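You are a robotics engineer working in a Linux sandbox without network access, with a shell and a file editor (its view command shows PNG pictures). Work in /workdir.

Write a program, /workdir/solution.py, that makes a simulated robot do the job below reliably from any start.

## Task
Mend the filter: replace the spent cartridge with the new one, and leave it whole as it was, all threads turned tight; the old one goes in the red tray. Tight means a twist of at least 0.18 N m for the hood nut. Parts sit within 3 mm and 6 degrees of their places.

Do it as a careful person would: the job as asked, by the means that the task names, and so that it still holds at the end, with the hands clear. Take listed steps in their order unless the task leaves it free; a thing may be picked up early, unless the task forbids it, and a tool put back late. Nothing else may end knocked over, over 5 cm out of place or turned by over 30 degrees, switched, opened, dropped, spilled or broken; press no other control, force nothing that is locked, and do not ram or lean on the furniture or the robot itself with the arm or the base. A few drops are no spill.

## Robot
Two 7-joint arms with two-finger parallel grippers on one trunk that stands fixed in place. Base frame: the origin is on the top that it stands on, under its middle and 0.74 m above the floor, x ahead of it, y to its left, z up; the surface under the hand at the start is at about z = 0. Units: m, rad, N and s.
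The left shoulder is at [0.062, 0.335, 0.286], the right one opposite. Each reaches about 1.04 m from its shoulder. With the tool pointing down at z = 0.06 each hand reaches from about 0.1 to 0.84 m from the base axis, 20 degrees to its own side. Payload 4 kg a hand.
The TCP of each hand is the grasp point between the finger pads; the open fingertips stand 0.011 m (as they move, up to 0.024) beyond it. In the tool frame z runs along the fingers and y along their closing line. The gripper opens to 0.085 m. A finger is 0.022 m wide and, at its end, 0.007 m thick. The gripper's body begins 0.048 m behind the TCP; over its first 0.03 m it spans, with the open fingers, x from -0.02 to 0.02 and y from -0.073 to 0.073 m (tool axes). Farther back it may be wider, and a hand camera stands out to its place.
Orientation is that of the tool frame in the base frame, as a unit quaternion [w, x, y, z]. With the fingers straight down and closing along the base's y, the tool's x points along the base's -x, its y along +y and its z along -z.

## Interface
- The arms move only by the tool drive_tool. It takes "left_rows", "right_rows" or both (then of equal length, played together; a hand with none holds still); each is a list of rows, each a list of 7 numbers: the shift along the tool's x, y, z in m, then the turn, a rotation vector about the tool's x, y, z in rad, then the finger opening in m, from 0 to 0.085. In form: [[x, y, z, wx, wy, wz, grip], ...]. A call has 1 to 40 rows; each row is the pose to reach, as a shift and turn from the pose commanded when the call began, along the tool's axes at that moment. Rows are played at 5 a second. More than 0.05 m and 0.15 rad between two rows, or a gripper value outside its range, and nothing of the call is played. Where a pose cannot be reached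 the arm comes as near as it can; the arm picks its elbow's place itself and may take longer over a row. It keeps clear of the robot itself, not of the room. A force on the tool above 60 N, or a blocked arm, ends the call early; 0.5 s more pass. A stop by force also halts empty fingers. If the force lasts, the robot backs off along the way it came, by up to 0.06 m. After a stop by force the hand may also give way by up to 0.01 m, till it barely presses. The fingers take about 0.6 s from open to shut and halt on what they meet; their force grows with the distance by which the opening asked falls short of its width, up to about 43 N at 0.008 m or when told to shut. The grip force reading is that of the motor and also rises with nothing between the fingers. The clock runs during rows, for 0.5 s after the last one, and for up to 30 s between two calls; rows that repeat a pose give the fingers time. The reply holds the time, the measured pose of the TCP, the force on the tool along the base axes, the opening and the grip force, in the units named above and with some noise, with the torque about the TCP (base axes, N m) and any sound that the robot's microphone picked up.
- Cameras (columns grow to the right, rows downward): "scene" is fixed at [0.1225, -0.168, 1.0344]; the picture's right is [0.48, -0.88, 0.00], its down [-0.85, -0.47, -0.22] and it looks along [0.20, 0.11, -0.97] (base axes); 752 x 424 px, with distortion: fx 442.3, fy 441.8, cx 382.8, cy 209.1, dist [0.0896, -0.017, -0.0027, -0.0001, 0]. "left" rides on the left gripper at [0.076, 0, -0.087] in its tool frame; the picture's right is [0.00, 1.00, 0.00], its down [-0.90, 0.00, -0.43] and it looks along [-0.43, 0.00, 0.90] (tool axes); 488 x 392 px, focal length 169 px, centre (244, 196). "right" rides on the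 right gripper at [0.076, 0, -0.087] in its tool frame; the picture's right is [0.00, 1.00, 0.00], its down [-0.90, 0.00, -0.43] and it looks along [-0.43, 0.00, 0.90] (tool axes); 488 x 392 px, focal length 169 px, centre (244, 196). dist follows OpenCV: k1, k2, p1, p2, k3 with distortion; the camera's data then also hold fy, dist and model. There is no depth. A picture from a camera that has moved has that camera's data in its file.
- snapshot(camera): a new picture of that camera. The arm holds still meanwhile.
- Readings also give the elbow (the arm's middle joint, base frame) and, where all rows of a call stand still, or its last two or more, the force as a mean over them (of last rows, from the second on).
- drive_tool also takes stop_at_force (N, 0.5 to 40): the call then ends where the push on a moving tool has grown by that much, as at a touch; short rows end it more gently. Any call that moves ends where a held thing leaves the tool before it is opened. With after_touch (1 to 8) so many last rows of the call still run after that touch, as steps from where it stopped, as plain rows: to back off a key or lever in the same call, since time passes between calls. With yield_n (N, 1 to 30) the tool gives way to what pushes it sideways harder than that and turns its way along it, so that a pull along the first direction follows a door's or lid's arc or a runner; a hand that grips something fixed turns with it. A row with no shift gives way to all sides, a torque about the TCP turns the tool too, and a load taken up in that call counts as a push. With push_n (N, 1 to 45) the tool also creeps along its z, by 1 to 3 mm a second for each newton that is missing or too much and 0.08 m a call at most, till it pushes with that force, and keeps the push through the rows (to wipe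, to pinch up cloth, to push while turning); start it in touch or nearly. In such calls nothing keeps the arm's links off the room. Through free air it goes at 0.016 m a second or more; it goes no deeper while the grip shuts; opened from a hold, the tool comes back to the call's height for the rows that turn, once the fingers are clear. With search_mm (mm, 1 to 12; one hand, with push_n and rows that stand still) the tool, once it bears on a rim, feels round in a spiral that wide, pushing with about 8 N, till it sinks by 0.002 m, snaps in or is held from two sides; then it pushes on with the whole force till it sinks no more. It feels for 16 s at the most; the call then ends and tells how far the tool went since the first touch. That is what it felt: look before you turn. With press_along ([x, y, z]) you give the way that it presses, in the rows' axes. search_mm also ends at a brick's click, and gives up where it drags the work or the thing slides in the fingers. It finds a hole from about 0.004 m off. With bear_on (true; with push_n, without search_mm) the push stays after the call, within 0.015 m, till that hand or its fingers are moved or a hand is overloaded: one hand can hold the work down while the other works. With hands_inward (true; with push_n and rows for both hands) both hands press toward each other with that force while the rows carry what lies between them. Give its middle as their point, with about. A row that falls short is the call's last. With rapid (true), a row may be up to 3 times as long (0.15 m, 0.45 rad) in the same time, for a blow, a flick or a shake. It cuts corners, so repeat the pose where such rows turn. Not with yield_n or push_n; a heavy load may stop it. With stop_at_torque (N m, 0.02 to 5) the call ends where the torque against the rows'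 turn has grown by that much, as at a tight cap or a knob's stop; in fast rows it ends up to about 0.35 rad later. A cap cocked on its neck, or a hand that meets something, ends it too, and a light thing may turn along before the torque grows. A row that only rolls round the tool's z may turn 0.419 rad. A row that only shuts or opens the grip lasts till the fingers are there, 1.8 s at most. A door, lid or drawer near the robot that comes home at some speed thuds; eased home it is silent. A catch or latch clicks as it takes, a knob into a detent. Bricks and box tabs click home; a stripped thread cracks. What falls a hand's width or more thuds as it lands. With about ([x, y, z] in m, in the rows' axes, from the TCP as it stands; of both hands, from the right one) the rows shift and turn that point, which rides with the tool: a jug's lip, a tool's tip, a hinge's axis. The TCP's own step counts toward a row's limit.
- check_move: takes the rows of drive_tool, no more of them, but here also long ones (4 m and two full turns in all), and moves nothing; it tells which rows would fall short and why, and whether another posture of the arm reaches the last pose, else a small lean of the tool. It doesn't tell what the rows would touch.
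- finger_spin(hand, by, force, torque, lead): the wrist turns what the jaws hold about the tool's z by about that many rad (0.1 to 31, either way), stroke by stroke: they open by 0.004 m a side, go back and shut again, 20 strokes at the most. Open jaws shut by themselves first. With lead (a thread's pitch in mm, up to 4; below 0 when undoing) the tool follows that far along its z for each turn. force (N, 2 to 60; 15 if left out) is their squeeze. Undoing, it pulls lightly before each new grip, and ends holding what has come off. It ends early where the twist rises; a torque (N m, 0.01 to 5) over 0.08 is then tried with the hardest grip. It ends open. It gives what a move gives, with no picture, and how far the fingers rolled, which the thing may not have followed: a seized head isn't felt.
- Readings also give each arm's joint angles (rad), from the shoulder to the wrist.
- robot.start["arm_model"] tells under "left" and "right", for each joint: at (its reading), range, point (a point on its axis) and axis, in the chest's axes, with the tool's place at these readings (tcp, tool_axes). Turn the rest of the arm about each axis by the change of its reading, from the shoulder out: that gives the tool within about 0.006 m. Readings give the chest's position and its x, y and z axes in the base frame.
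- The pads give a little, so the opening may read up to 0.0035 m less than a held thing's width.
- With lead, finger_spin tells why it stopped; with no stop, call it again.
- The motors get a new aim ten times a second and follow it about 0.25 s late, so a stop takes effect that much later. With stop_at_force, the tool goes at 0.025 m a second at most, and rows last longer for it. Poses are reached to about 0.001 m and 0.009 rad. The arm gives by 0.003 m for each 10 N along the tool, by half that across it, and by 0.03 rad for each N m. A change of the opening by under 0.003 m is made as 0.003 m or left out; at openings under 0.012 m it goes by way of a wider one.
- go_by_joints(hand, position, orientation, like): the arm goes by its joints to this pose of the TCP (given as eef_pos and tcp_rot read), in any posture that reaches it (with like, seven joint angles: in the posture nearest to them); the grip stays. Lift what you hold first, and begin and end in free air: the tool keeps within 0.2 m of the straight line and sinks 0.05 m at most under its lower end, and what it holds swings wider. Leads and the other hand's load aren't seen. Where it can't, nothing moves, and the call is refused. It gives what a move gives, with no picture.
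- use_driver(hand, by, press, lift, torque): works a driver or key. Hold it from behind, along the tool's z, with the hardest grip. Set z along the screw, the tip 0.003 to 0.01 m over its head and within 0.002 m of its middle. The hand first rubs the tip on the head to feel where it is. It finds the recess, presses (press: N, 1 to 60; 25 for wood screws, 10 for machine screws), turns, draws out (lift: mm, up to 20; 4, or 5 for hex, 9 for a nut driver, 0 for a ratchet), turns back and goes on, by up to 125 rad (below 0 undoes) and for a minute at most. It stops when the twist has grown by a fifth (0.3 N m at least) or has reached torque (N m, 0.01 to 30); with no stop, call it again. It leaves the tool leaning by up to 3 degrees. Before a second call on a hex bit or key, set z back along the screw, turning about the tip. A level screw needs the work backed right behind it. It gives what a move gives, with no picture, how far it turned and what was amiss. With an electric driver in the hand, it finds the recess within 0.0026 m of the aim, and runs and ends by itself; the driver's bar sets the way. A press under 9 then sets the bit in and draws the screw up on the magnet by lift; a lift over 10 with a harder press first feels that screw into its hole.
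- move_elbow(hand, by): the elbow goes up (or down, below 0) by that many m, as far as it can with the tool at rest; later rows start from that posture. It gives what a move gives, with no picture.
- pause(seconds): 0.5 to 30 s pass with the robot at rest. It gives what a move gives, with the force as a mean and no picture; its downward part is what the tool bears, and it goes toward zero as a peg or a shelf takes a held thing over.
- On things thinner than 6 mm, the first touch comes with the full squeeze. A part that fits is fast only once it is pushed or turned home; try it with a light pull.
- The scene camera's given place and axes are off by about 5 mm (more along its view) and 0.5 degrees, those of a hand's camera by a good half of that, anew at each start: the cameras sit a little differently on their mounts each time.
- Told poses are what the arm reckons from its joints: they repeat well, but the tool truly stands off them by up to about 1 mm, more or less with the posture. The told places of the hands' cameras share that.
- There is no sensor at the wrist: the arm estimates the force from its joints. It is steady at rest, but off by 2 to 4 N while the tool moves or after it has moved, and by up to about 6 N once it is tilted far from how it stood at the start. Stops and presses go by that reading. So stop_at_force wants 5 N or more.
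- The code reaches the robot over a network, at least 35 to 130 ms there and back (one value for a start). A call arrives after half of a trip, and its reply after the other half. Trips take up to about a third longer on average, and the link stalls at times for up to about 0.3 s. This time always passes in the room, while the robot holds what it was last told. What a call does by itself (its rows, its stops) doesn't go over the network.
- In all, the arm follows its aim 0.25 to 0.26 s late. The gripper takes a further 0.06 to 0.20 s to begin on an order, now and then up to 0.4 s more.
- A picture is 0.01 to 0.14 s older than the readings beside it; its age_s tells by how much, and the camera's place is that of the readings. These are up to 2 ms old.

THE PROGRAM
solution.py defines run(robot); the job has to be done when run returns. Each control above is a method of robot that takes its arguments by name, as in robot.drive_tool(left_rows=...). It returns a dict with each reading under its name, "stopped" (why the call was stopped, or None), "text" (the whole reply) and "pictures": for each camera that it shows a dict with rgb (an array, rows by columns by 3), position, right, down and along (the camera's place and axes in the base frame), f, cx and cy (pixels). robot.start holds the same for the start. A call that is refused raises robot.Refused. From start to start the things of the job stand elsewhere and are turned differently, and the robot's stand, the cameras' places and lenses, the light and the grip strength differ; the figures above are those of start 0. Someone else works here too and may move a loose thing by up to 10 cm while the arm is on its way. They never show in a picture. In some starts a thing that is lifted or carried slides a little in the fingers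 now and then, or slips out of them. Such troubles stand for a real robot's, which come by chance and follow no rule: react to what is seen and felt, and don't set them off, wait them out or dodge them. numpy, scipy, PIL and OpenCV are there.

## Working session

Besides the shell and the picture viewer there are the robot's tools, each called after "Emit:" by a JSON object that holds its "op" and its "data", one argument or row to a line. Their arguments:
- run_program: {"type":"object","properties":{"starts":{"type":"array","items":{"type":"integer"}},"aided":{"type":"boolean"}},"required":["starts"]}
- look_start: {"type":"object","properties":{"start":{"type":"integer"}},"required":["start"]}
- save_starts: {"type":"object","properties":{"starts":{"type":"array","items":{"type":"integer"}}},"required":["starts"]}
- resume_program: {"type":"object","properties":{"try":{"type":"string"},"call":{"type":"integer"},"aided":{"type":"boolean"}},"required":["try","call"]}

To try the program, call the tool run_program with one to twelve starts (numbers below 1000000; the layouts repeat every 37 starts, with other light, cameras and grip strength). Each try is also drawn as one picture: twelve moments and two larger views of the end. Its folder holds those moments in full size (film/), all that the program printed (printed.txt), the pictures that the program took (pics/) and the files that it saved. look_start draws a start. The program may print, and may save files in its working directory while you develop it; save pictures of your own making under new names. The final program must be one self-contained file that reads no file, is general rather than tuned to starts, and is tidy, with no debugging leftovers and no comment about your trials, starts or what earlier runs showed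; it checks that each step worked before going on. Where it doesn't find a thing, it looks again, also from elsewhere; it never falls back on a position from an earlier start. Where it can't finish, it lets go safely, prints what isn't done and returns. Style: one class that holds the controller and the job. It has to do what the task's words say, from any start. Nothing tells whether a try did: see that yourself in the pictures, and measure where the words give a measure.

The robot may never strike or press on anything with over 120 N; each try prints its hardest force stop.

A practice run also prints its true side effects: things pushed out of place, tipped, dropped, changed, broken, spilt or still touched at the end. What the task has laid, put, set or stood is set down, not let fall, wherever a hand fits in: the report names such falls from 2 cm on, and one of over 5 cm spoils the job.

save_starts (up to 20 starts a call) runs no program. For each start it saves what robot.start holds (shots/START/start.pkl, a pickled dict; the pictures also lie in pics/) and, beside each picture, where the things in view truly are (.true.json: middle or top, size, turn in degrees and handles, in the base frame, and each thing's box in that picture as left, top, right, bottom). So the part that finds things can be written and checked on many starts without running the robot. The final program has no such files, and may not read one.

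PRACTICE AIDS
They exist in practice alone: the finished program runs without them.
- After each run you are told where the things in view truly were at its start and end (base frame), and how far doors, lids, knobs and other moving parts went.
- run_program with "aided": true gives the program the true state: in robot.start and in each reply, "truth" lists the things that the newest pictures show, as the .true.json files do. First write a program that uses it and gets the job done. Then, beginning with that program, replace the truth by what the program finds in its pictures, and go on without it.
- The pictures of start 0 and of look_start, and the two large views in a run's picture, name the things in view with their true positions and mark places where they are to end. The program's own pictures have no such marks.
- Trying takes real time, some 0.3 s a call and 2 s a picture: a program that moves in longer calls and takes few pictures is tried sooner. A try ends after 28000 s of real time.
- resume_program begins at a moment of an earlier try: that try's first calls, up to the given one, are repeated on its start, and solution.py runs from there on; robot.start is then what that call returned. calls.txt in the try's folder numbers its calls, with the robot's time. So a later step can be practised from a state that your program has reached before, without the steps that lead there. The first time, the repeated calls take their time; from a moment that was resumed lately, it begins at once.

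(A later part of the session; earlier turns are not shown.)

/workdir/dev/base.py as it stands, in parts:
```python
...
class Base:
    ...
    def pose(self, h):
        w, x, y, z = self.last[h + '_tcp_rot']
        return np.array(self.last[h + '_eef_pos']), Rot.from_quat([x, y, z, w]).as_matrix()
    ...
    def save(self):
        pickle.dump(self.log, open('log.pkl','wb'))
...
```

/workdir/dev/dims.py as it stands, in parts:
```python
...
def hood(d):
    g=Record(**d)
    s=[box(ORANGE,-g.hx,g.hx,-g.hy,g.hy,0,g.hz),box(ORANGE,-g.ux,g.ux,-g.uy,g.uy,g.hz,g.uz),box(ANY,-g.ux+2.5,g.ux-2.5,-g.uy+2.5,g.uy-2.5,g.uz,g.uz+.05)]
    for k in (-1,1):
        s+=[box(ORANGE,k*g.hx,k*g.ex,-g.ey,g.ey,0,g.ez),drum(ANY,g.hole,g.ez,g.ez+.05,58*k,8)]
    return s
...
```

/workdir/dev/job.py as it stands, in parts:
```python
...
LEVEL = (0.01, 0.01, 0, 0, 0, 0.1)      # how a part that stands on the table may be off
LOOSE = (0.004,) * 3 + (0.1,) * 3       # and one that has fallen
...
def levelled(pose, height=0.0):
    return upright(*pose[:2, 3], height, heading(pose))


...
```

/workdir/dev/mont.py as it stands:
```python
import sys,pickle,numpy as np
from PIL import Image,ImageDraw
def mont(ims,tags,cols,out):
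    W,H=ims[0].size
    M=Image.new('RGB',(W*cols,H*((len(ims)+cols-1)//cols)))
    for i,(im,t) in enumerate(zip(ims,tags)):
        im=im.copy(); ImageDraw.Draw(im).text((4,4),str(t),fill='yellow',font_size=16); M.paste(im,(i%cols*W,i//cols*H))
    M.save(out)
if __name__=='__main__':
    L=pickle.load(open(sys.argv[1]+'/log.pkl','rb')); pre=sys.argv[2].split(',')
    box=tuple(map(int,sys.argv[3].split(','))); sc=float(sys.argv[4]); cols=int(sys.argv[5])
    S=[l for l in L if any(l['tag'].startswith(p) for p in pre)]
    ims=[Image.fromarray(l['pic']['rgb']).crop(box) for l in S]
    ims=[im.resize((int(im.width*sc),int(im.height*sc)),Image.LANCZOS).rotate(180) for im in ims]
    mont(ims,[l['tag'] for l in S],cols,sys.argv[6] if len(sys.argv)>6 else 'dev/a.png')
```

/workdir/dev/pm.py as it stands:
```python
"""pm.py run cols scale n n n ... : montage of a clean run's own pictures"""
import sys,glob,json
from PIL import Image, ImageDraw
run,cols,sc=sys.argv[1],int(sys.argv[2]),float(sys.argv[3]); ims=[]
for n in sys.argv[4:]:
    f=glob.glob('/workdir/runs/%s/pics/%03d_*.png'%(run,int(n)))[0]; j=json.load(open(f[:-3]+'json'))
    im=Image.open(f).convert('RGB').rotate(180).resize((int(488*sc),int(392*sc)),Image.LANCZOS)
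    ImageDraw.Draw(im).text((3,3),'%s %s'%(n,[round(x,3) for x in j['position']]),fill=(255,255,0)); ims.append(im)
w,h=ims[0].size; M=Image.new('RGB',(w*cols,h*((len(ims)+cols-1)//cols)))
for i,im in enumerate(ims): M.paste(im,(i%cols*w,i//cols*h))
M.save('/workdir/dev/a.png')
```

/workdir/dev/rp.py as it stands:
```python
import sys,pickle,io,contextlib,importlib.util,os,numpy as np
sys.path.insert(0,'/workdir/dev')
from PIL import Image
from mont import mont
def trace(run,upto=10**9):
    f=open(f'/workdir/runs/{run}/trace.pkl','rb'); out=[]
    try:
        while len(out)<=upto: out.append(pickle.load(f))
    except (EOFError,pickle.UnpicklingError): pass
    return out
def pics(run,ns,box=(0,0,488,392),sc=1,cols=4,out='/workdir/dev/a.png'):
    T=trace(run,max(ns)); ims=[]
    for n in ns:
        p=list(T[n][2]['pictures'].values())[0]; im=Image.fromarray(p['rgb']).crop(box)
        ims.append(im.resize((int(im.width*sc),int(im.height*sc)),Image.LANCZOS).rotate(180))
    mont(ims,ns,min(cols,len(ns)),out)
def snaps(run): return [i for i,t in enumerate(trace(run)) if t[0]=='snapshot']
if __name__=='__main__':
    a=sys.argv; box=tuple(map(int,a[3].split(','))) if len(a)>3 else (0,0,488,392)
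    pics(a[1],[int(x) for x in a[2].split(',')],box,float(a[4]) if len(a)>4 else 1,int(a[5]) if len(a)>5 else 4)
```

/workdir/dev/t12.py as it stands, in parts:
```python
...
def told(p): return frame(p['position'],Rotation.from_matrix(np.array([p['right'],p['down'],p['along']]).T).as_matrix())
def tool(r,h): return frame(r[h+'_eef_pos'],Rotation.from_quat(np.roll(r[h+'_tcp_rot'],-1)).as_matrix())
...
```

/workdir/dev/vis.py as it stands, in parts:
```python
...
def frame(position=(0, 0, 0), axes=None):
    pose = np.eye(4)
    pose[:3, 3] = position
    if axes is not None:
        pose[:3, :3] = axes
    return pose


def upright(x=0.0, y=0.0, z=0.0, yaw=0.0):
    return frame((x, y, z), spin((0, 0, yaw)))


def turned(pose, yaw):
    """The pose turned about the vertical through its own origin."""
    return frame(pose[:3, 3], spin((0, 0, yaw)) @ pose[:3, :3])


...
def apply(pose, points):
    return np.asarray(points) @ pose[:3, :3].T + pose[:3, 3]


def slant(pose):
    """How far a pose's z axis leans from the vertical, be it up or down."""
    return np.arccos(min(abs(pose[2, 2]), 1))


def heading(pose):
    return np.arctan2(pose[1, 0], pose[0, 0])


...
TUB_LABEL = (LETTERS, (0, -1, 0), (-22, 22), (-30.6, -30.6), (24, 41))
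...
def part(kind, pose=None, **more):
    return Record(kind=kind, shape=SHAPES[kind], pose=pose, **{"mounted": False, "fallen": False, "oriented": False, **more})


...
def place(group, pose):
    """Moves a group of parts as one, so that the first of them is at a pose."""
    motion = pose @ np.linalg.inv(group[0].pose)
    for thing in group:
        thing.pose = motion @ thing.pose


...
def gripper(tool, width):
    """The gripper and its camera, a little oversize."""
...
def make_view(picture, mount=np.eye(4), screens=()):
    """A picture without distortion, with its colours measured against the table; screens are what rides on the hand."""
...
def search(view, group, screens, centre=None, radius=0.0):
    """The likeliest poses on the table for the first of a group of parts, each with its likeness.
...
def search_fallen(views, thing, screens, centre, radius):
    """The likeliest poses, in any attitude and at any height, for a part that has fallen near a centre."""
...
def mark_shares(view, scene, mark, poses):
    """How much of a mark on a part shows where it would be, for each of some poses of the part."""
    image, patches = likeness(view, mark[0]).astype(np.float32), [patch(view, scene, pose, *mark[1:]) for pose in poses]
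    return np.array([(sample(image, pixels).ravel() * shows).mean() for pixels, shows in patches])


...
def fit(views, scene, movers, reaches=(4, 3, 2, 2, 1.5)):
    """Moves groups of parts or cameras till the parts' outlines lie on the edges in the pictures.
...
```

View /workdir/dev/a.png

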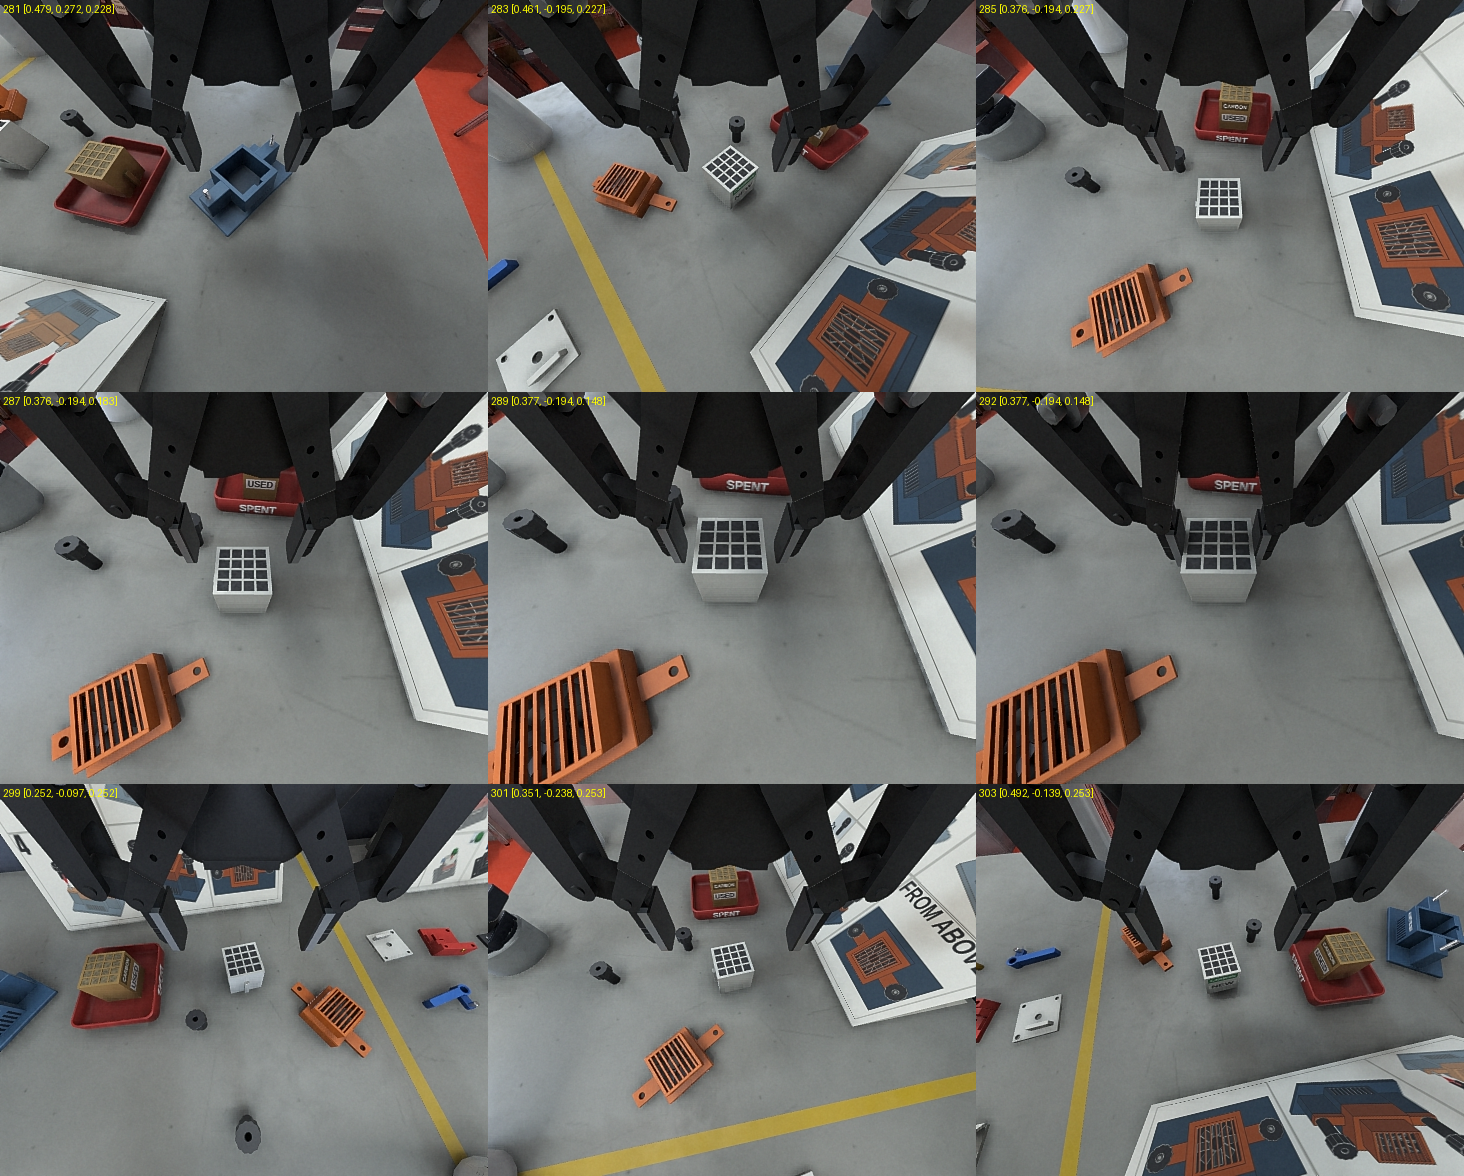

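```bash
cd /workdir && cat dev/t30.py | head -60; cat runs/032_start31337/pics/281_left.json; cat > dev/t40.py <<'E'
import sys, json, numpy as np
sys.path.insert(0,'/workdir/dev')
from vis import *
from PIL import Image
def load(run,n):
    import glob
    f=glob.glob('/workdir/runs/%s/pics/%03d_*.png'%(run,n))[0]; j=json.load(open(f[:-3]+'json')); j['rgb']=np.array(Image.open(f).convert('RGB'))
    return make_view(j)
for n in (254,258,260,279,281,303):
    v=load('032_start31337',n)
    tub=part('tub',upright(0.359,0.25,0,0))
    r=search(v,[tub],[],np.array([0.359,0.25]),0.1)
    if not r: print(n,'none'); continue
    tub.pose=r[0][1]
    fit([v],[tub],[([tub],(0.01,0.01,0,0,0,0.1))])
    poses=[turned(tub.pose,y) for y in (0,np.pi)]
    print(n,round(r[0][0],2),round(tub.fitted,2),tub.pose[:2,3].round(4),[round(np.degrees(heading(p)),1) for p in poses],mark_shares(v,[tub],TUB_LABEL,poses).round(3))
E
python dev/t40.py
```

```text
"""replays runs up to the lift checks: t30.py run ..."""
import sys; sys.path.insert(0,'/workdir/dev')
from rp import trace
import numpy as np
exec(open('/workdir/dev/vis.py').read()+open('/workdir/dev/job.py').read())
np.set_printoptions(precision=2,suppress=True)
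class Done(Exception): pass
class Replay:
    Refused=KeyError
    def __init__(s,T): s.T=T; s.n=0; s.start=T[0][2]
    def __getattr__(s,name):
        def call(**kw):
            s.n+=1
            if s.n>=len(s.T) or s.T[s.n][0]!=name: raise Done
            return s.T[s.n][2]
        return call
_fit=fit
def fit(views,scene,movers,*a):
    if a==((6,4,3,2,1.5),):
        group=movers[0][0]; before=group[0].pose; out=[]
        for rise in (0,.012):
            place(group,lifted(before,rise)); _fit(views,scene,[(group,(.001,.001,0,0,0,.03))],(3,2,1.5)); out.append((J.hood.fitted,J.tub.fitted))
        place(group,before); _fit(views,scene,movers,*a)
        tr=J.robot.T[J.robot.n][2]['truth']; tr=tr['things'] if isinstance(tr,dict) else tr
        print(RUN,J.robot.n,'true',[t['centre'][2] for t in tr if t['name']=='filter tub'],np.array(out).ravel(),'old %.1f'%((group[0].pose-before)[2,3]*1e3),flush=True)
        return
    _fit(views,scene,movers,*a)
if __name__=='__main__':
  for RUN in sys.argv[1:]:
    J=FilterJob(Replay(trace(RUN,175)))
    try: J.run()
    except Done: pass
{"position": [0.4793, 0.2719, 0.2278], "right": [0.181, -0.9835, 0.0009], "down": [-0.8893, -0.1633, 0.4272], "along": [-0.42, -0.0781, -0.9042], "f": 169.2, "cx": 244.0, "cy": 196.0, "age_s": 0.03}254 0.81 0.64 [0.3548 0.2503] [np.float64(-33.9), np.float64(146.1)] [0.366 0.   ]
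258 0.72 0.63 [0.3558 0.2505] [np.float64(-34.2), np.float64(145.8)] [0. 0.]
260 0.69 0.59 [0.355  0.2514] [np.float64(-34.1), np.float64(145.9)] [0. 0.]
279 0.96 0.67 [0.3564 0.2436] [np.float64(-34.2), np.float64(145.8)] [0.28 0.  ]
281 0.97 0.84 [0.3574 0.2472] [np.float64(-34.0), np.float64(146.0)] [0.    0.258]
303 0.97 0.7 [0.3572 0.2406] [np.float64(-35.1), np.float64(144.9)] [0.259 0.   ]
```

```bash
cd /workdir && python - <<'E'
from PIL import Image
im=Image.open('runs/032_start31337/pics/281_left.png').convert('RGB').rotate(180).crop((170,110,320,260)).resize((750,750),Image.LANCZOS)
im2=Image.open('runs/032_start31337/pics/349_left.png').convert('RGB').rotate(180).crop((150,100,340,290)).resize((750,750),Image.LANCZOS)
M=Image.new('RGB',(1500,750)); M.paste(im,(0,0)); M.paste(im2,(750,0)); M.save('dev/a.png')
E
```

```text
(no output)
```

View /workdir/dev/a.png

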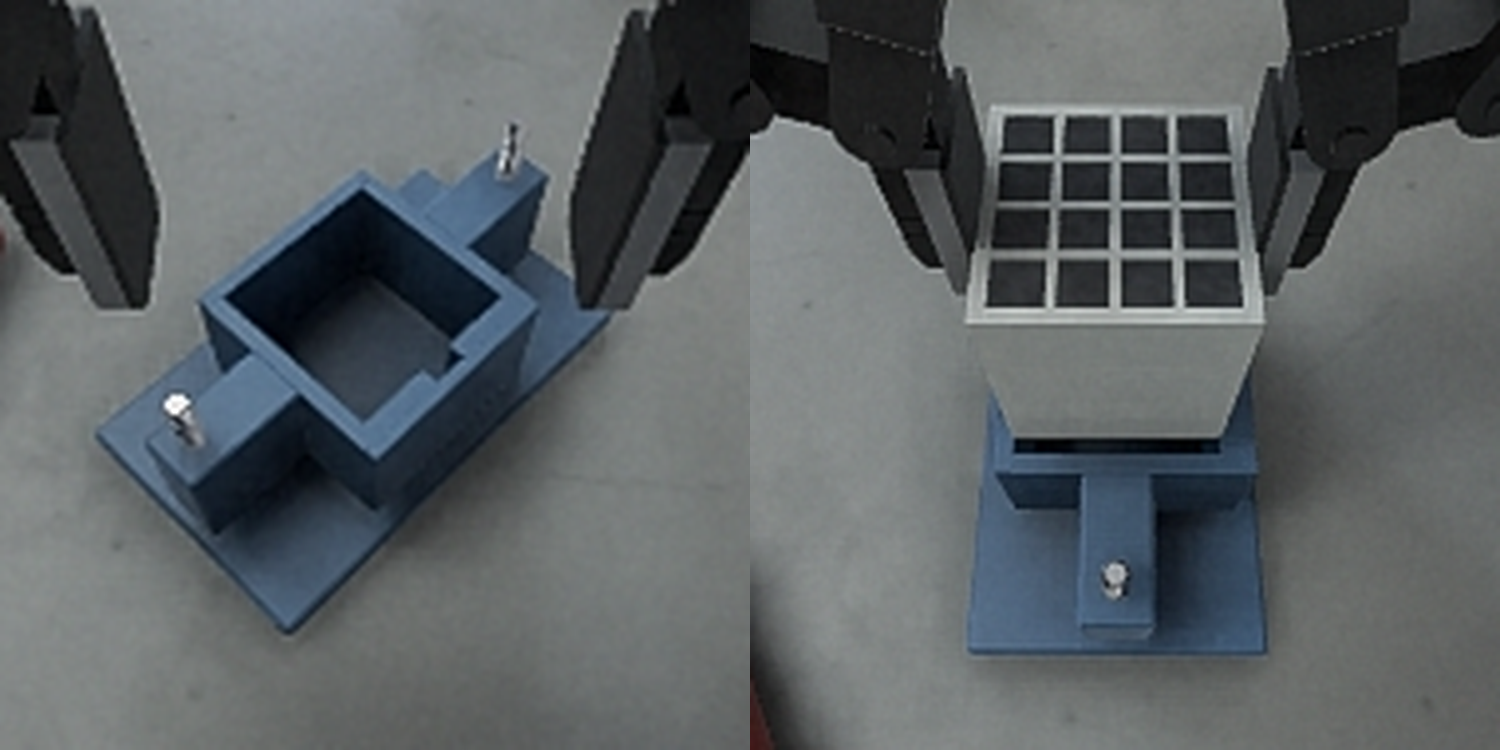

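```bash
cd /workdir && python dev/pm.py 032_start31337 4 0.8 175 177 180 182 186 192 194 196 199 203 205 209 212 218 223 230; sed -n 150,225p runs/032_start31337/calls.txt | awk '{printf "%s %s %s | ", $1,$2,substr($4,1,4)}'
```

```text
150 325.0 driv | 151 326.7 driv | 152 326.8 snap | 153 329.3 driv | 154 330.3 driv | 155 331.3 driv | 156 332.5 driv | 157 335.7 driv | 158 335.8 snap | 159 339.1 driv | 160 339.2 snap | 161 342.4 driv | 162 342.5 snap | 163 345.8 driv | 164 345.9 snap | 165 357.9 driv | 166 359.1 driv | 167 361.3 driv | 168 361.4 snap | 169 363.9 driv | 170 364.0 snap | 171 365.1 driv | 172 370.6 driv | 173 370.8 snap | 174 372.8 driv | 175 376.6 driv | 176 376.7 snap | 177 380.8 driv | 178 382.0 driv | 179 384.0 driv | 180 388.4 driv | 181 388.5 snap | 182 392.4 driv | 183 393.5 driv | 184 395.5 driv | 185 397.5 driv | 186 397.6 snap | 187 401.2 driv | 188 402.7 driv | 189 403.9 driv | 190 405.9 driv | 191 410.3 driv | 192 410.4 snap | 193 414.8 driv | 194 418.4 driv | 195 419.9 driv | 196 420.9 driv | 197 423.3 driv | 198 424.3 driv | 199 425.5 driv | 200 427.7 driv | 201 427.8 snap | 202 431.1 driv | 203 431.2 snap | 204 434.4 driv | 205 434.5 snap | 206 437.8 driv | 207 437.9 snap | 208 444.9 driv | 209 449.7 driv | 210 451.1 driv | 211 451.3 snap | 212 453.3 driv | 213 455.3 driv | 214 455.4 snap | 215 455.5 snap | 216 458.7 driv | 217 460.1 driv | 218 460.2 snap | 219 463.1 driv | 220 463.2 snap | 221 465.8 driv | 222 465.9 snap | 223 467.1 driv | 224 468.8 driv | 225 468.9 snap | 
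```

View /workdir/dev/a.png

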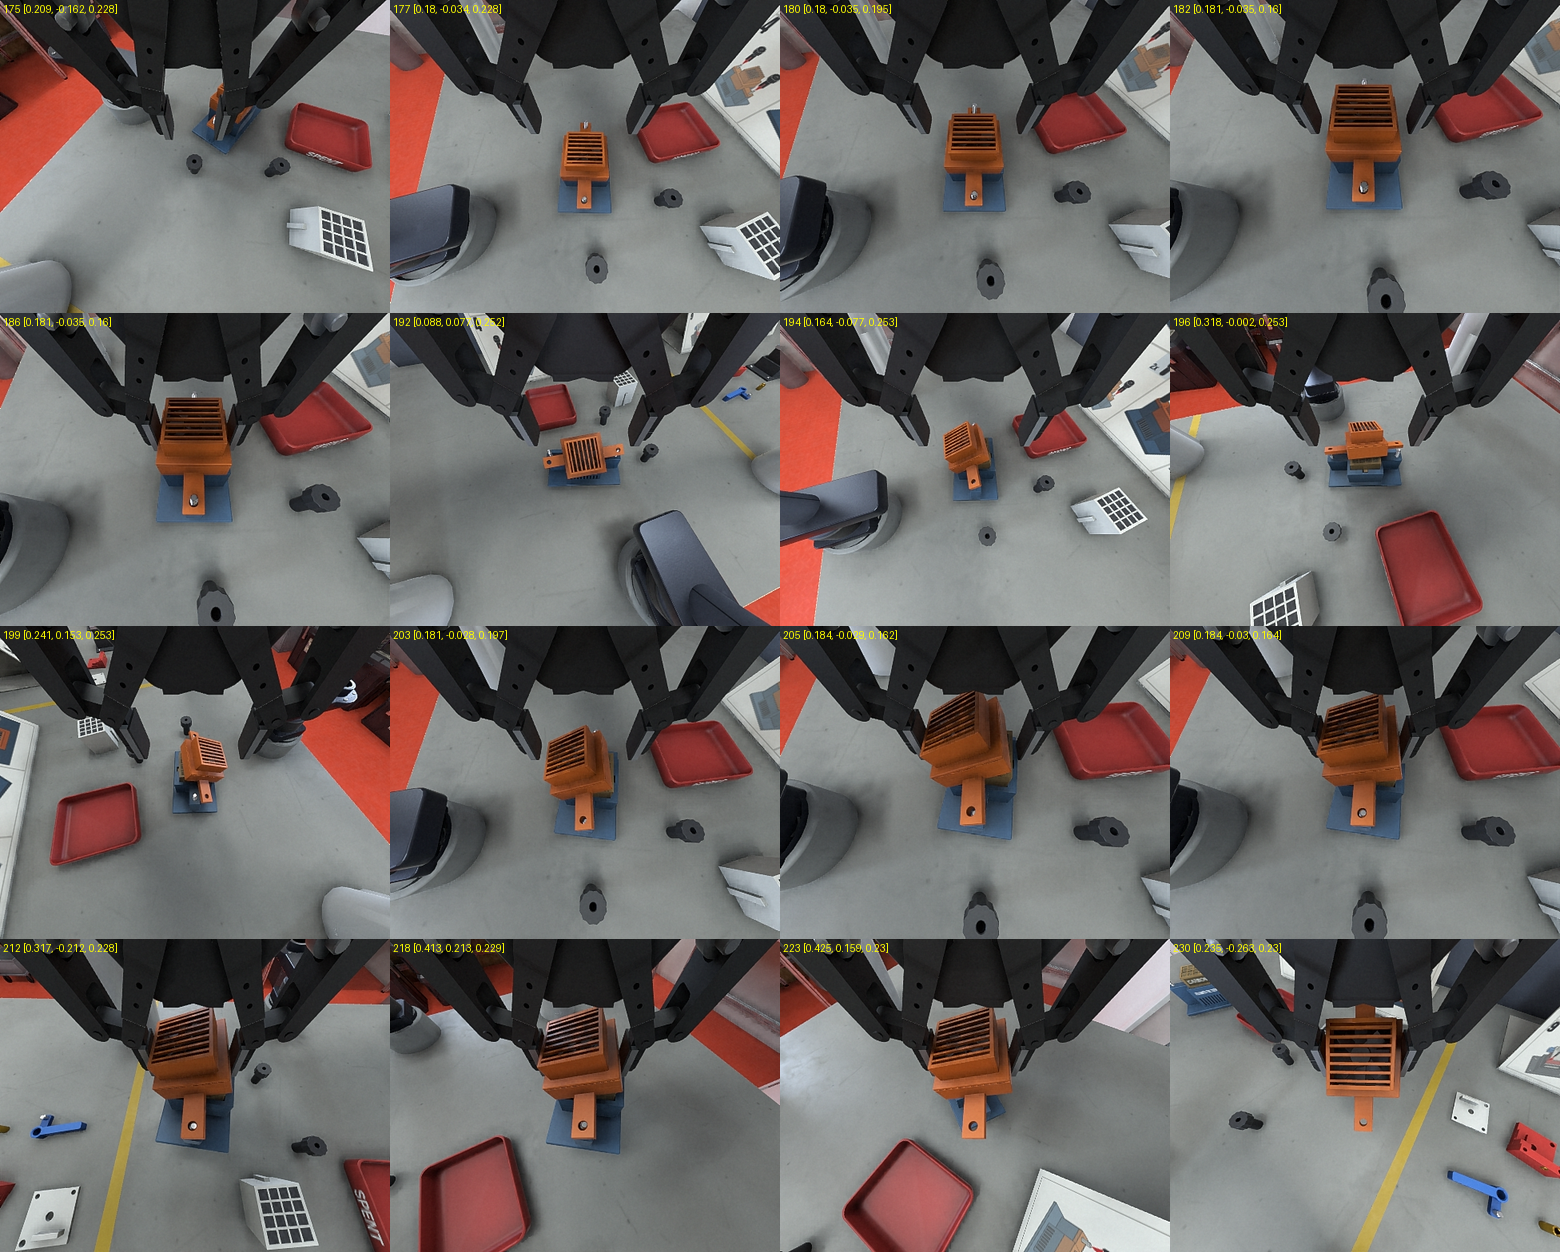

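```bash
cd /workdir && cat > dev/t41.py <<'E'
import sys, json, glob, numpy as np
sys.path.insert(0,'/workdir/dev')
exec(open('/workdir/dev/vis.py').read()+open('/workdir/dev/job.py').read())
from PIL import Image
np.set_printoptions(precision=4,suppress=True)
CAM=frame((0.076,0,-0.087),Rotation.from_matrix(np.array([[0,1,0],[-0.9040,0,-0.4275],[-0.4275,0,0.9040]]).T).as_matrix())
def load(run,n,mount=np.eye(4),width=0.085):
    f=glob.glob('/workdir/runs/%s/pics/%03d_*.png'%(run,n))[0]; j=json.load(open(f[:-3]+'json')); j['rgb']=np.array(Image.open(f).convert('RGB'))
    v=make_view(j,mount); v.tool=v.told@np.linalg.inv(CAM); v.screens=[gripper(v.tool,width)]
    return v
R='032_start31337'
if __name__=='__main__':
    views=[load(R,n) for n in (7,10,12,15)]
    tub=part('tub',seat=np.eye(4),mounted=True); hood=part('hood',seat=upright(z=.046),mounted=True); nuts=[part('nut',seat=upright(x,0,.052),mounted=True) for x in (.058,-.058)]
    spent=part('spent cartridge',seat=upright(z=.008),mounted=True)
    g=[hood,tub,*nuts,spent]
    for t in g: t.pose=upright(0.2,0.04,0,1.4)@t.seat
    r=search(views[0],g,views[0].screens,np.array([.2,.04]),.15); place(g,r[0][1]); fit([views[0]],g,[(g,LEVEL)]); print(r[0][0],hood.fitted,tub.pose[:2,3],heading(tub.pose))
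    fit(views,g,[(g,LEVEL),(views,(0.003,)*3+(0.006,)*3)],(4,4,3,2,2,1.5,1.5)); print(hood.fitted,tub.fitted,tub.pose[:2,3],heading(tub.pose))
    mount=np.linalg.inv(views[0].told)@views[0].pose; print(mount)
    v=load(R,182,mount); g=[hood,tub,spent]; fit([v],g,[(g,LEVEL)]); print(hood.fitted,tub.fitted,tub.pose[:2,3],heading(tub.pose))
    views=[load(R,n,mount) for n in (192,194,196,199)]
    for n in (182,203,205,209): v=load(R,n,mount); print(n,v.tool[:3,3],np.degrees(slant(v.tool)))
    hood.pose=levelled(hood.pose); centre=apply(hood.pose,(0,0,.02)); hood.mounted=False
    for score,pose in search_fallen(views,hood,[],centre,.2):
        hood.pose=pose; a=np.degrees(slant(pose)); fit(views,g,[([hood],LOOSE)]); print(round(score,2),round(hood.fitted,2),hood.pose[:3,3],round(a,1),round(np.degrees(slant(hood.pose)),1),hood.pose[2,2].round(2))
    import pickle; pickle.dump((mount,tub.pose,hood.pose),open('/workdir/dev/t41.pkl','wb'))
E
time python dev/t41.py
```

```text
0.9435690939426422 0.6540996980329097 [0.2266 0.0317] 1.1698658462199476
0.7473407033614209 0.7330920683258293 [0.2235 0.032 ] 1.1662856379640616
[[ 1.      0.0007 -0.0011 -0.0009]
 [-0.0007  1.     -0.0038 -0.0023]
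 [ 0.0011  0.0038  1.     -0.0057]
 [ 0.      0.      0.      1.    ]]
0.113716458923892 0.20150658526088883 [0.2226 0.0329] 1.2561342967251157
182 [0.2032 0.0381 0.0727] 0.24328120991849567
203 [0.1953 0.0431 0.1076] 2.1978106670973245
205 [0.1943 0.042  0.0712] 2.8804689868693316
209 [0.195  0.0413 0.0735] 2.405462707097128
0.82 0.45 [0.1934 0.042  0.0674] 2.9 4.3 -1.0
0.83 0.46 [0.1935 0.0421 0.0674] 3.4 4.3 -1.0
0.82 0.44 [0.1935 0.042  0.0673] 6.4 4.3 -1.0
real	0m9.213s
user	0m9.438s
sys	0m0.077s
```

```bash
cd /workdir && ls dev; for f in dev/t2[0-9].py dev/t3[1-9].py; do echo "== $f: $(head -2 $f | tr '\n' ' ' | cut -c1-200)"; done; grep -l "search_fallen\|make_out" dev/t*.py; cat dev/rp.py; cat dev/devtail.py; cat dev/exp_drop.py; df -h /workdir | tail -1; nproc
```

```text
D.json
D2.json
a.png
b.png
base.py
bench.py
c.png
devtail.py
dims.py
e1.py
e2.py
e3.py
e4.py
e5.py
e6.py
e7.py
e8.py
e9.py
ed.py
ev.sh
exp_drop.py
exp_tilt.py
hit.py
ja.py
job.py
job_v1.py
job_v2.py
job_v3.py
job_v4.py
job_v5.py
job_v6.py
job_v7.py
lg.sh
m0.png
m1.png
m2.png
mk.sh
mo.py
mont.py
mount.npy
mp.py
mv.py
nc.pkl
nc2.pkl
o0.txt
o1.txt
ov.py
plan.py
pm.py
pp.sh
rp.py
sf.pkl
solution_032.py
summ.py
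t1.py
t10.py
t11.py
t12.py
t13.py
t14.py
t15.py
t16.py
t2.py
t20.py
t21.py
t22.py
t23.py
t24.py
t25.py
t26.py
t27.py
t28.py
t3.py
t30.py
t31.py
t32.py
t33.py
t34.py
t4.py
t40.py
t41.pkl
t41.py
t5.py
t6.py
t7.py
t8.py
t9.py
tr.py
turns.py
undef.py
v0.py
v1.py
vis.py
vis_v1.py
vis_v2.py
vis_v3.py
vis_v4.py
== dev/t20.py: import sys; sys.path.insert(0,'/workdir/dev') from ov import * 
== dev/t21.py: import sys; sys.path.insert(0,'/workdir/dev') from bench import * 
== dev/t22.py: import sys; sys.path.insert(0,'/workdir/dev') from mo import * 
== dev/t23.py: import sys; sys.path.insert(0,'/workdir/dev') from mo import * 
== dev/t24.py: import sys; sys.path.insert(0,'/workdir/dev') from mo import * 
== dev/t25.py: """collects hand views of the standing new cartridge with its true pose""" import sys,glob,pickle; sys.path.insert(0,'/workdir/dev') 
== dev/t26.py: import sys,pickle; sys.path.insert(0,'/workdir/dev') import numpy as np 
== dev/t27.py: import sys,pickle; sys.path.insert(0,'/workdir/dev') import numpy as np 
== dev/t28.py: import sys,pickle; sys.path.insert(0,'/workdir/dev') import numpy as np 
== dev/t31.py: """true place of held parts in the tool frame, and the estimate's error: t31.py kind runs...""" import sys,re,glob; sys.path.insert(0,'/workdir/dev') 
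== dev/t32.py: """slides of held parts: t32.py runs...""" import sys,re,glob; sys.path.insert(0,'/workdir/dev') 
== dev/t33.py: """nut's true height and true turn relative to the tub during the last steps of tightening""" import sys,re,glob; sys.path.insert(0,'/workdir/dev') 
== dev/t34.py: """true place of the new cartridge in the tub, against that of the spent one before""" import sys,re,glob; sys.path.insert(0,'/workdir/dev') 
dev/t22.py
dev/t41.py
import sys,pickle,io,contextlib,importlib.util,os,numpy as np
sys.path.insert(0,'/workdir/dev')
from PIL import Image
from mont import mont
def trace(run,upto=10**9):
    f=open(f'/workdir/runs/{run}/trace.pkl','rb'); out=[]
    try:
        while len(out)<=upto: out.append(pickle.load(f))
    except (EOFError,pickle.UnpicklingError): pass
    return out
def pics(run,ns,box=(0,0,488,392),sc=1,cols=4,out='/workdir/dev/a.png'):
    T=trace(run,max(ns)); ims=[]
    for n in ns:
        p=list(T[n][2]['pictures'].values())[0]; im=Image.fromarray(p['rgb']).crop(box)
        ims.append(im.resize((int(im.width*sc),int(im.height*sc)),Image.LANCZOS).rotate(180))
    mont(ims,ns,min(cols,len(ns)),out)
def snaps(run): return [i for i,t in enumerate(trace(run)) if t[0]=='snapshot']
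if __name__=='__main__':
    a=sys.argv; box=tuple(map(int,a[3].split(','))) if len(a)>3 else (0,0,488,392)
    pics(a[1],[int(x) for x in a[2].split(',')],box,float(a[4]) if len(a)>4 else 1,int(a[5]) if len(a)>5 else 4)


# ---- development only
import pickle, time, os, traceback
T0 = time.time()
class Tap:
    def __init__(s, robot):
        s.r = robot; s.start = robot.start; s.Refused = robot.Refused; s.n = 0; s.truth = robot.start.get('truth'); s.t = 0
        s.f = open('trace.pkl', 'wb'); pickle.dump(('start', {}, robot.start), s.f); s.log = open('log.txt', 'w')
    def __getattr__(s, name):
        def call(**kw):
            s.n += 1
            try: r = getattr(s.r, name)(**kw)
            except s.Refused as e:
                s.P('REFUSED', name, e); pickle.dump((name, kw, str(e)), s.f); raise
            pickle.dump((name, kw, r), s.f); s.f.flush()
            s.t = r.get('time', s.t)
            if name == 'snapshot': s.truth = r.get('truth')
            if name == 'drive_tool':
                h = 'left' if 'left_rows' in kw else 'right'; rows = kw[h + '_rows']
                extra = [l for l in r['text'].split('\n') if not l.startswith(('left', 'right', 'chest', 'time')) or 'out of reach' in l]
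                s.P('   .', h[0], len(rows), np.round(rows[-1], 4).tolist(), {k: v for k, v in kw.items() if 'rows' not in k} or '', '->', r[h + '_eef_pos'],
                    'w', r[h + '_width'], 'g', r[h + '_grasp_force'], 'F', r[h + '_ft_force'], 'T', r[h + '_wrist_torque'][2], 'j7', r[h + '_joint angles'][6], *extra)
            return r
        return call
    def P(s, *a): print('%d %.1f' % (s.n, s.t), *a, '@%d/%d' % (time.time() - T0, time.process_time()), file=s.log, flush=True)
NM = {'tub': 'filter tub', 'hood': 'fan hood', 'nut': 'hood nut', 'tray': 'red tray', 'leaflet': 'fume filter leaflet'}
MID = {'tub': (0, 0, .033), 'hood': (0, 0, .02), 'nut': (0, 0, .0205), 'new cartridge': (0, .002, .028), 'spent cartridge': (0, .002, .028), 'tray': (0, 0, .004), 'leaflet': (0, .15, 0)}
class Dev(FilterJob):
    def err(s, t):
        if t.pose is None: return t.kind + ' None'
        c = apply(t.pose, MID[t.kind]); out = '%s %s %.1f tilt%.1f f%.2f' % (t.kind[:5], np.round(c * 1e3, 1).tolist(), np.degrees(heading(t.pose)), np.degrees(np.arccos(np.clip(t.pose[2, 2], -1, 1))), getattr(t, 'fitted', 0))
        T = s.robot.truth or []; T = T['things'] if isinstance(T, dict) else T
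        T = [x for x in T if x['name'] == NM.get(t.kind, t.kind)]
        if T:
            x = min(T, key=lambda x: np.linalg.norm(c - x.get('centre', x.get('top'))))
            out += ' ERR %s yaw %s tilt %s' % (np.round((c - x.get('centre', x.get('top'))) * 1e3, 1).tolist(), x['yaw'], x.get('tilt'))
        return out
    def spot(s, thing, views, radius=0.0):
        r = super().spot(thing, views, radius)
        s.robot.P('  spot', radius, r, np.round(SCORES[-len(views):], 2), s.err(s.tub if thing.mounted else thing)); return r
    def gauge(s, view, thing=None, *a):
        try: super().gauge(view, thing, *a)
        finally: s.robot.P('  gauge', s.err(s.tub if thing.mounted else thing) if thing else '', ('| ' + s.err(s.hood)) if thing is s.tub and s.hood.mounted and s.held else '')
    def gauge_hold(s, view):
        r = super().gauge_hold(view); s.robot.P('  hold', s.err(s.held)); return r
    def set_down(s, ground):
        t = s.laying(ground)
        if s.held.fallen: s.robot.P('  LAY', np.round(ground[:2, 3], 3), 'slant %.0f' % np.degrees(slant(t)), np.round([*s.posture(t), s.swing(t)], 2), 'strain %.1f crowd %.1f' % (s.strain(t), s.crowding(t, s.grip, s.held)))
        super().set_down(ground)
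    def bear_down(s, tool):
        r = super().bear_down(tool); s.robot.P('  bear', r, s.held.kind, np.round((s.arm.tool - tool)[:3, 3] * 1e3, 1)); return r
    def seated(s, thing):
        r = super().seated(thing); s.robot.P('  seat', r, s.err(thing)); return r
    def make_out(s, thing, views, *a):
        pickle.dump((s.robot.n, thing.kind, views, [(t.kind, t.pose) for t in besides(s.scene(), [thing])], a, s.robot.truth), open('mo%d.pkl' % s.robot.n, 'wb'))
        r = super().make_out(thing, views, *a); s.robot.P('  LOCATE', '%.2f' % r, len(views), np.round(FS, 2), s.err(thing)); return r
    def squeeze(s, thing, opening):
        if thing.fallen: s.robot.P('  GRIP', thing.kind, s.grip.lean, 'slant %.0f' % np.degrees(slant(s.arm.tool)), np.round([*s.posture(s.arm.tool), s.swing()], 2), 'cost %.1f' % s.awkwardness(thing, thing.pose, s.grip))
        super().squeeze(thing, opening)
    def calibrate(s):
        super().calibrate(); m = s.arm.mount
        s.robot.P('  mount', s.arm.name, np.round(m[:3, 3] * 1e3, 1), np.round(Rotation.from_matrix(m[:3, :3]).as_rotvec() * 1e3, 1), np.round(s.arm.camera[:3, 3] * 1e3, 1), s.err(s.tub), s.tub.oriented)
    def insist(s, name, step, *things):
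        s.robot.P('STEP', name)
        def traced(*a):
            try: step(*a)
            except Exception as e:
                s.robot.P('TROUBLE', e, [f.name for f in traceback.extract_tb(e.__traceback__)][1:]); raise
        r = super().insist(name, traced, *things)
        if os.environ.get('STOP', STOP) == name: raise SystemExit
        return r
SCORES = []; _search = search; STOP = ''
def search(*a):
    r = _search(*a); SCORES.append(max([x[0] for x in r] or [0])); return r
FS = []; _sf = search_fallen
def search_fallen(*a):
    r = _sf(*a); FS[:] = [x[0] for x in r]; return r
def run(robot):
    try: Dev(Tap(robot)).run()
    except SystemExit: pass
class Exp(Dev):
    scramble = False
    def awkwardness(s, thing, pose, grip):
        return super().awkwardness(thing, pose, grip) - (1.5 * grip.detour if s.scramble and grip.lean == 45 else 0)
    def toss(s, thing):
        if s.held is not thing:
            if thing.fallen: s.locate(thing)
            if not thing.mounted: thing.fallen = True; s.scramble = True
            try: s.pick(thing, thing)
            finally: s.scramble = False
        r = s.rng
        while True:
            spot = s.tub.pose @ upright(*r.uniform(-.13, .13, 2))
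            tools = [s.over(spot, swing=r.uniform(-2.2, 2.2)) @ frame(axes=spin((r.normal(0, .15), k * .8, 0))) for k in (-1, 1) for w in range(4)]
            tools = [t for t in tools if s.strain(t) < 2.6]
            if tools: break
        s.travel(min(tools, key=lambda t: (t @ s.hold)[2, 2] * 3))
        s.held = None; s.roll(0, .085); s.robot.P('TOSSED', thing.kind)
        thing.pose, thing.fallen = levelled(thing.pose), True
    def run(s):
        seed = int(abs(s.robot.start['left_eef_pos'][0]) * 1e4 + s.robot.start['pictures']['scene']['f'] * 10); s.rng = np.random.default_rng(seed + SEED)
        s.insist('survey', s.survey)
        for thing, n in PLAN(s, seed + SEED):
            if n == 0: s.insist('aside', s.put_aside, thing); continue
            if n < 0: s.insist('toss', s.toss, thing); s.insist('discard', s.discard); s.robot.P('RESULT', s.err(thing)); continue
            for _ in range(n): s.insist('toss ' + thing.kind, s.toss, thing)
            s.insist('stand ' + thing.kind, s.stand_up, thing); s.robot.P('RESULT', s.err(thing))
            if s.robot.t > 900: break
    def insist(s, name, step, *things):
        s.robot.P('STEP', name)
        for attempt in range(4):
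            try:
                if attempt: s.draw_back()
                step(*things); return True
            except (RuntimeError, s.robot.Refused) as e: s.robot.P('TROUBLE', e, [f.name for f in traceback.extract_tb(e.__traceback__)][1:]); print(name, e)
        s.give_up(); print('FAILED'); raise SystemExit
def run(robot):
    try: Exp(Tap(robot)).run()
    except SystemExit: pass
SEED = 0
def PLAN(s, seed):
    if seed % 2: return [(s.new, 1), (s.new, 2), (s.nuts[0], 1), (s.nuts[0], 2), (s.new, 1), (s.nuts[0], 1)]
    return [(s.nuts[0], 1), (s.nuts[1], 0), (s.hood, 1), (s.hood, 2), (s.spent, -1), (s.hood, 1), (s.new, 1)]
/dev/vda        252G   26G   56G  32% /
2
```

```bash
cd /workdir && cat dev/mo.py; echo ------; cat dev/t22.py; echo -----; cat dev/t24.py; ls runs/*/mo*.pkl | wc -l; ls runs/*/mo*.pkl | cut -d/ -f2 | cut -d_ -f1 | sort | uniq -c; cat dev/mk.sh
```

```text
"""replays saved make_out calls: mo.py glob... ; overlays to dev/a.png"""
import sys,time,glob,pickle,re; sys.path.insert(0,'/workdir/dev')
import numpy as np
from ov import draw; from mont import mont
from PIL import Image
exec(open('/workdir/dev/vis.py').read()+open('/workdir/dev/job.py').read())
np.set_printoptions(suppress=True,linewidth=200,precision=1)
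NM={'fan hood':'hood','hood nut':'nut'}
def load(f):
    n,kind,V,oth,(centre,radius),T=pickle.load(open(f,'rb')); T=T['things'] if isinstance(T,dict) else T or []
    j=FilterJob.__new__(FilterJob); others=[part(k,p) for k,p in oth]; th=part(kind,upright(*centre[:2]))
    by={o.kind:o for o in others}; j.tub=by['tub']; j.hood=by.get('hood',th); j.tray=by['tray']; j.parts=others+[th]
    for o in others: o.mounted=o.kind=='tub' or gap(o.pose,j.tub.pose)<.062 and o.pose[2,3]>.005
    t=[t for t in T if NM.get(t['name'],t['name'])==kind]
    if kind=='nut': t=[x for x in t if all(np.linalg.norm(FilterJob.middle(o)-x['centre'])>.008 for o in others if o.kind=='nut')]
    return j,th,V,others,centre,radius,(t[0] if t else None)
if __name__=='__main__':
  ims=[];tags=[]; _sf=search_fallen; FS=[]
  def search_fallen(*a):
    r=_sf(*a); FS[:]=[x[0] for x in r]; return r
  for f in [f for g in sys.argv[1:] for f in sorted(glob.glob('/workdir/runs/'+g+'.pkl'))]:
    j,th,V,others,centre,radius,t=load(f); t0=time.time()
    merit=j.make_out(th,V,centre,radius); ok=merit>0; tag=re.sub(r'.*runs/|start|.pkl','',f)
    if ok: fit(V,j.scene(),[([th],(0,)*6)],(1.5,))
    print(tag,th.kind[:5],len(V),'%.2f'%merit,'s%.2f f%.2f'%(max(FS or [0]),getattr(th,'fitted',0)),*(((j.middle(th)-t['centre'])*1e3,'tilt %.0f/%s z%.0f d%.0f'%(np.degrees(np.arccos(np.clip(th.pose[2,2],-1,1))),t['tilt'],t['centre'][2]*1e3,1e3*np.linalg.norm((t['centre']-centre)[:2]))) if t else ('unseen',)),'%.0fs'%(time.time()-t0),flush=True)
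    c=np.array(t['centre']) if t else j.middle(th); v=V[1]; p=project(v,c).astype(int); r=int((0.04 if th.kind=='nut' else .065)*169/np.linalg.norm(v.pose[:3,3]-c)); box=(p[0]-r,p[1]-r,p[0]+r,p[1]+r)
    ims.append(draw(v,[(outline(v,j.scene(),th).pixels,'red')] if ok else [],box,100/r).resize((200,200))); tags.append(tag[4:])
    ims.append(Image.fromarray((255*likeness(v,FALLEN[th.kind][0])).astype(np.uint8)).convert('RGB').crop(box).resize((200,200)).rotate(180)); tags.append('')
  mont(ims,tags,6,'/workdir/dev/a.png')
------
import sys; sys.path.insert(0,'/workdir/dev')
from mo import *
import os
np.set_printoptions(precision=2)
out={}
if os.path.exists('/workdir/dev/sf.pkl'): out=pickle.load(open('/workdir/dev/sf.pkl','rb'))
for f in sorted(glob.glob('/workdir/runs/02*/mo*.pkl')):
    if f in out: continue
    j,th,V,others,centre,radius,t=load(f)
    if th.kind!='new cartridge' or t is None or np.linalg.norm((t['centre']-centre)[:2])>radius: continue
    screens = [t for t in besides(others, [j.hood, j.tray]) if t.kind == "nut" or not t.mounted]
    out[f]=search_fallen(V,th,screens,centre,radius)
    s,p=max(out[f],key=lambda r:r[0]); print(f[14:],len(V),'%.2f'%s,((j.middle(th,p)-t['centre'])*1e3).round(0),t['tilt'],t['yaw'],'d%.0f'%(1e3*np.linalg.norm((t['centre']-centre)[:2])),flush=True)
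pickle.dump(out,open('/workdir/dev/sf.pkl','wb'))
-----
import sys; sys.path.insert(0,'/workdir/dev')
from mo import *
np.set_printoptions(precision=2)
out=pickle.load(open('/workdir/dev/sf.pkl','rb'))
for f in out:
    if 'start30' in f and not f.endswith(('203.pkl','218.pkl','242.pkl','278.pkl')): continue
    j,th,V,others,centre,radius,t=load(f); row=[]
    for s,p in out[f]:
        th.pose=face_up(V,others,th,p)[0]; m=[sum(mark_shares(v,others,mk,[th.pose])[0] for v in V) for mk in ENDS]+[sum(front_signs(v,others,th.pose) for v in V)]
        fit(V,j.scene(),[([th],LOOSE)]); row.append((s+th.fitted,s,th.fitted,th.pose,m))
    _,s,ft,p,m=max(row,key=lambda r:r[0])
    print(f[18:-4],len(V),'s%.2f f%.2f'%(s,ft),np.array(m),((apply(p,(0,.002,.028))-t['centre'])*1e3).round(0),'%.0f/%s %.0f/%.0f'%(np.degrees(np.arccos(p[2,2])),t['tilt'],np.degrees(heading(p)),t['yaw']),'agree',sum(r[3][:3,2]@p[:3,2]>.9 for r in row),flush=True)
467
     72 020
    169 021
      5 023
    190 024
      2 026
      9 027
      4 029
     14 030
      1 031
      1 033
#!/bin/bash
# mk.sh [dev [stop-step]]
cd /workdir; cat dev/vis.py dev/job.py > solution.py
if [ "$1" = dev ]; then sed "s/STOP = ''/STOP = '$2'/" dev/devtail.py >> solution.py; fi
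python -m py_compile solution.py && wc -l solution.py
```

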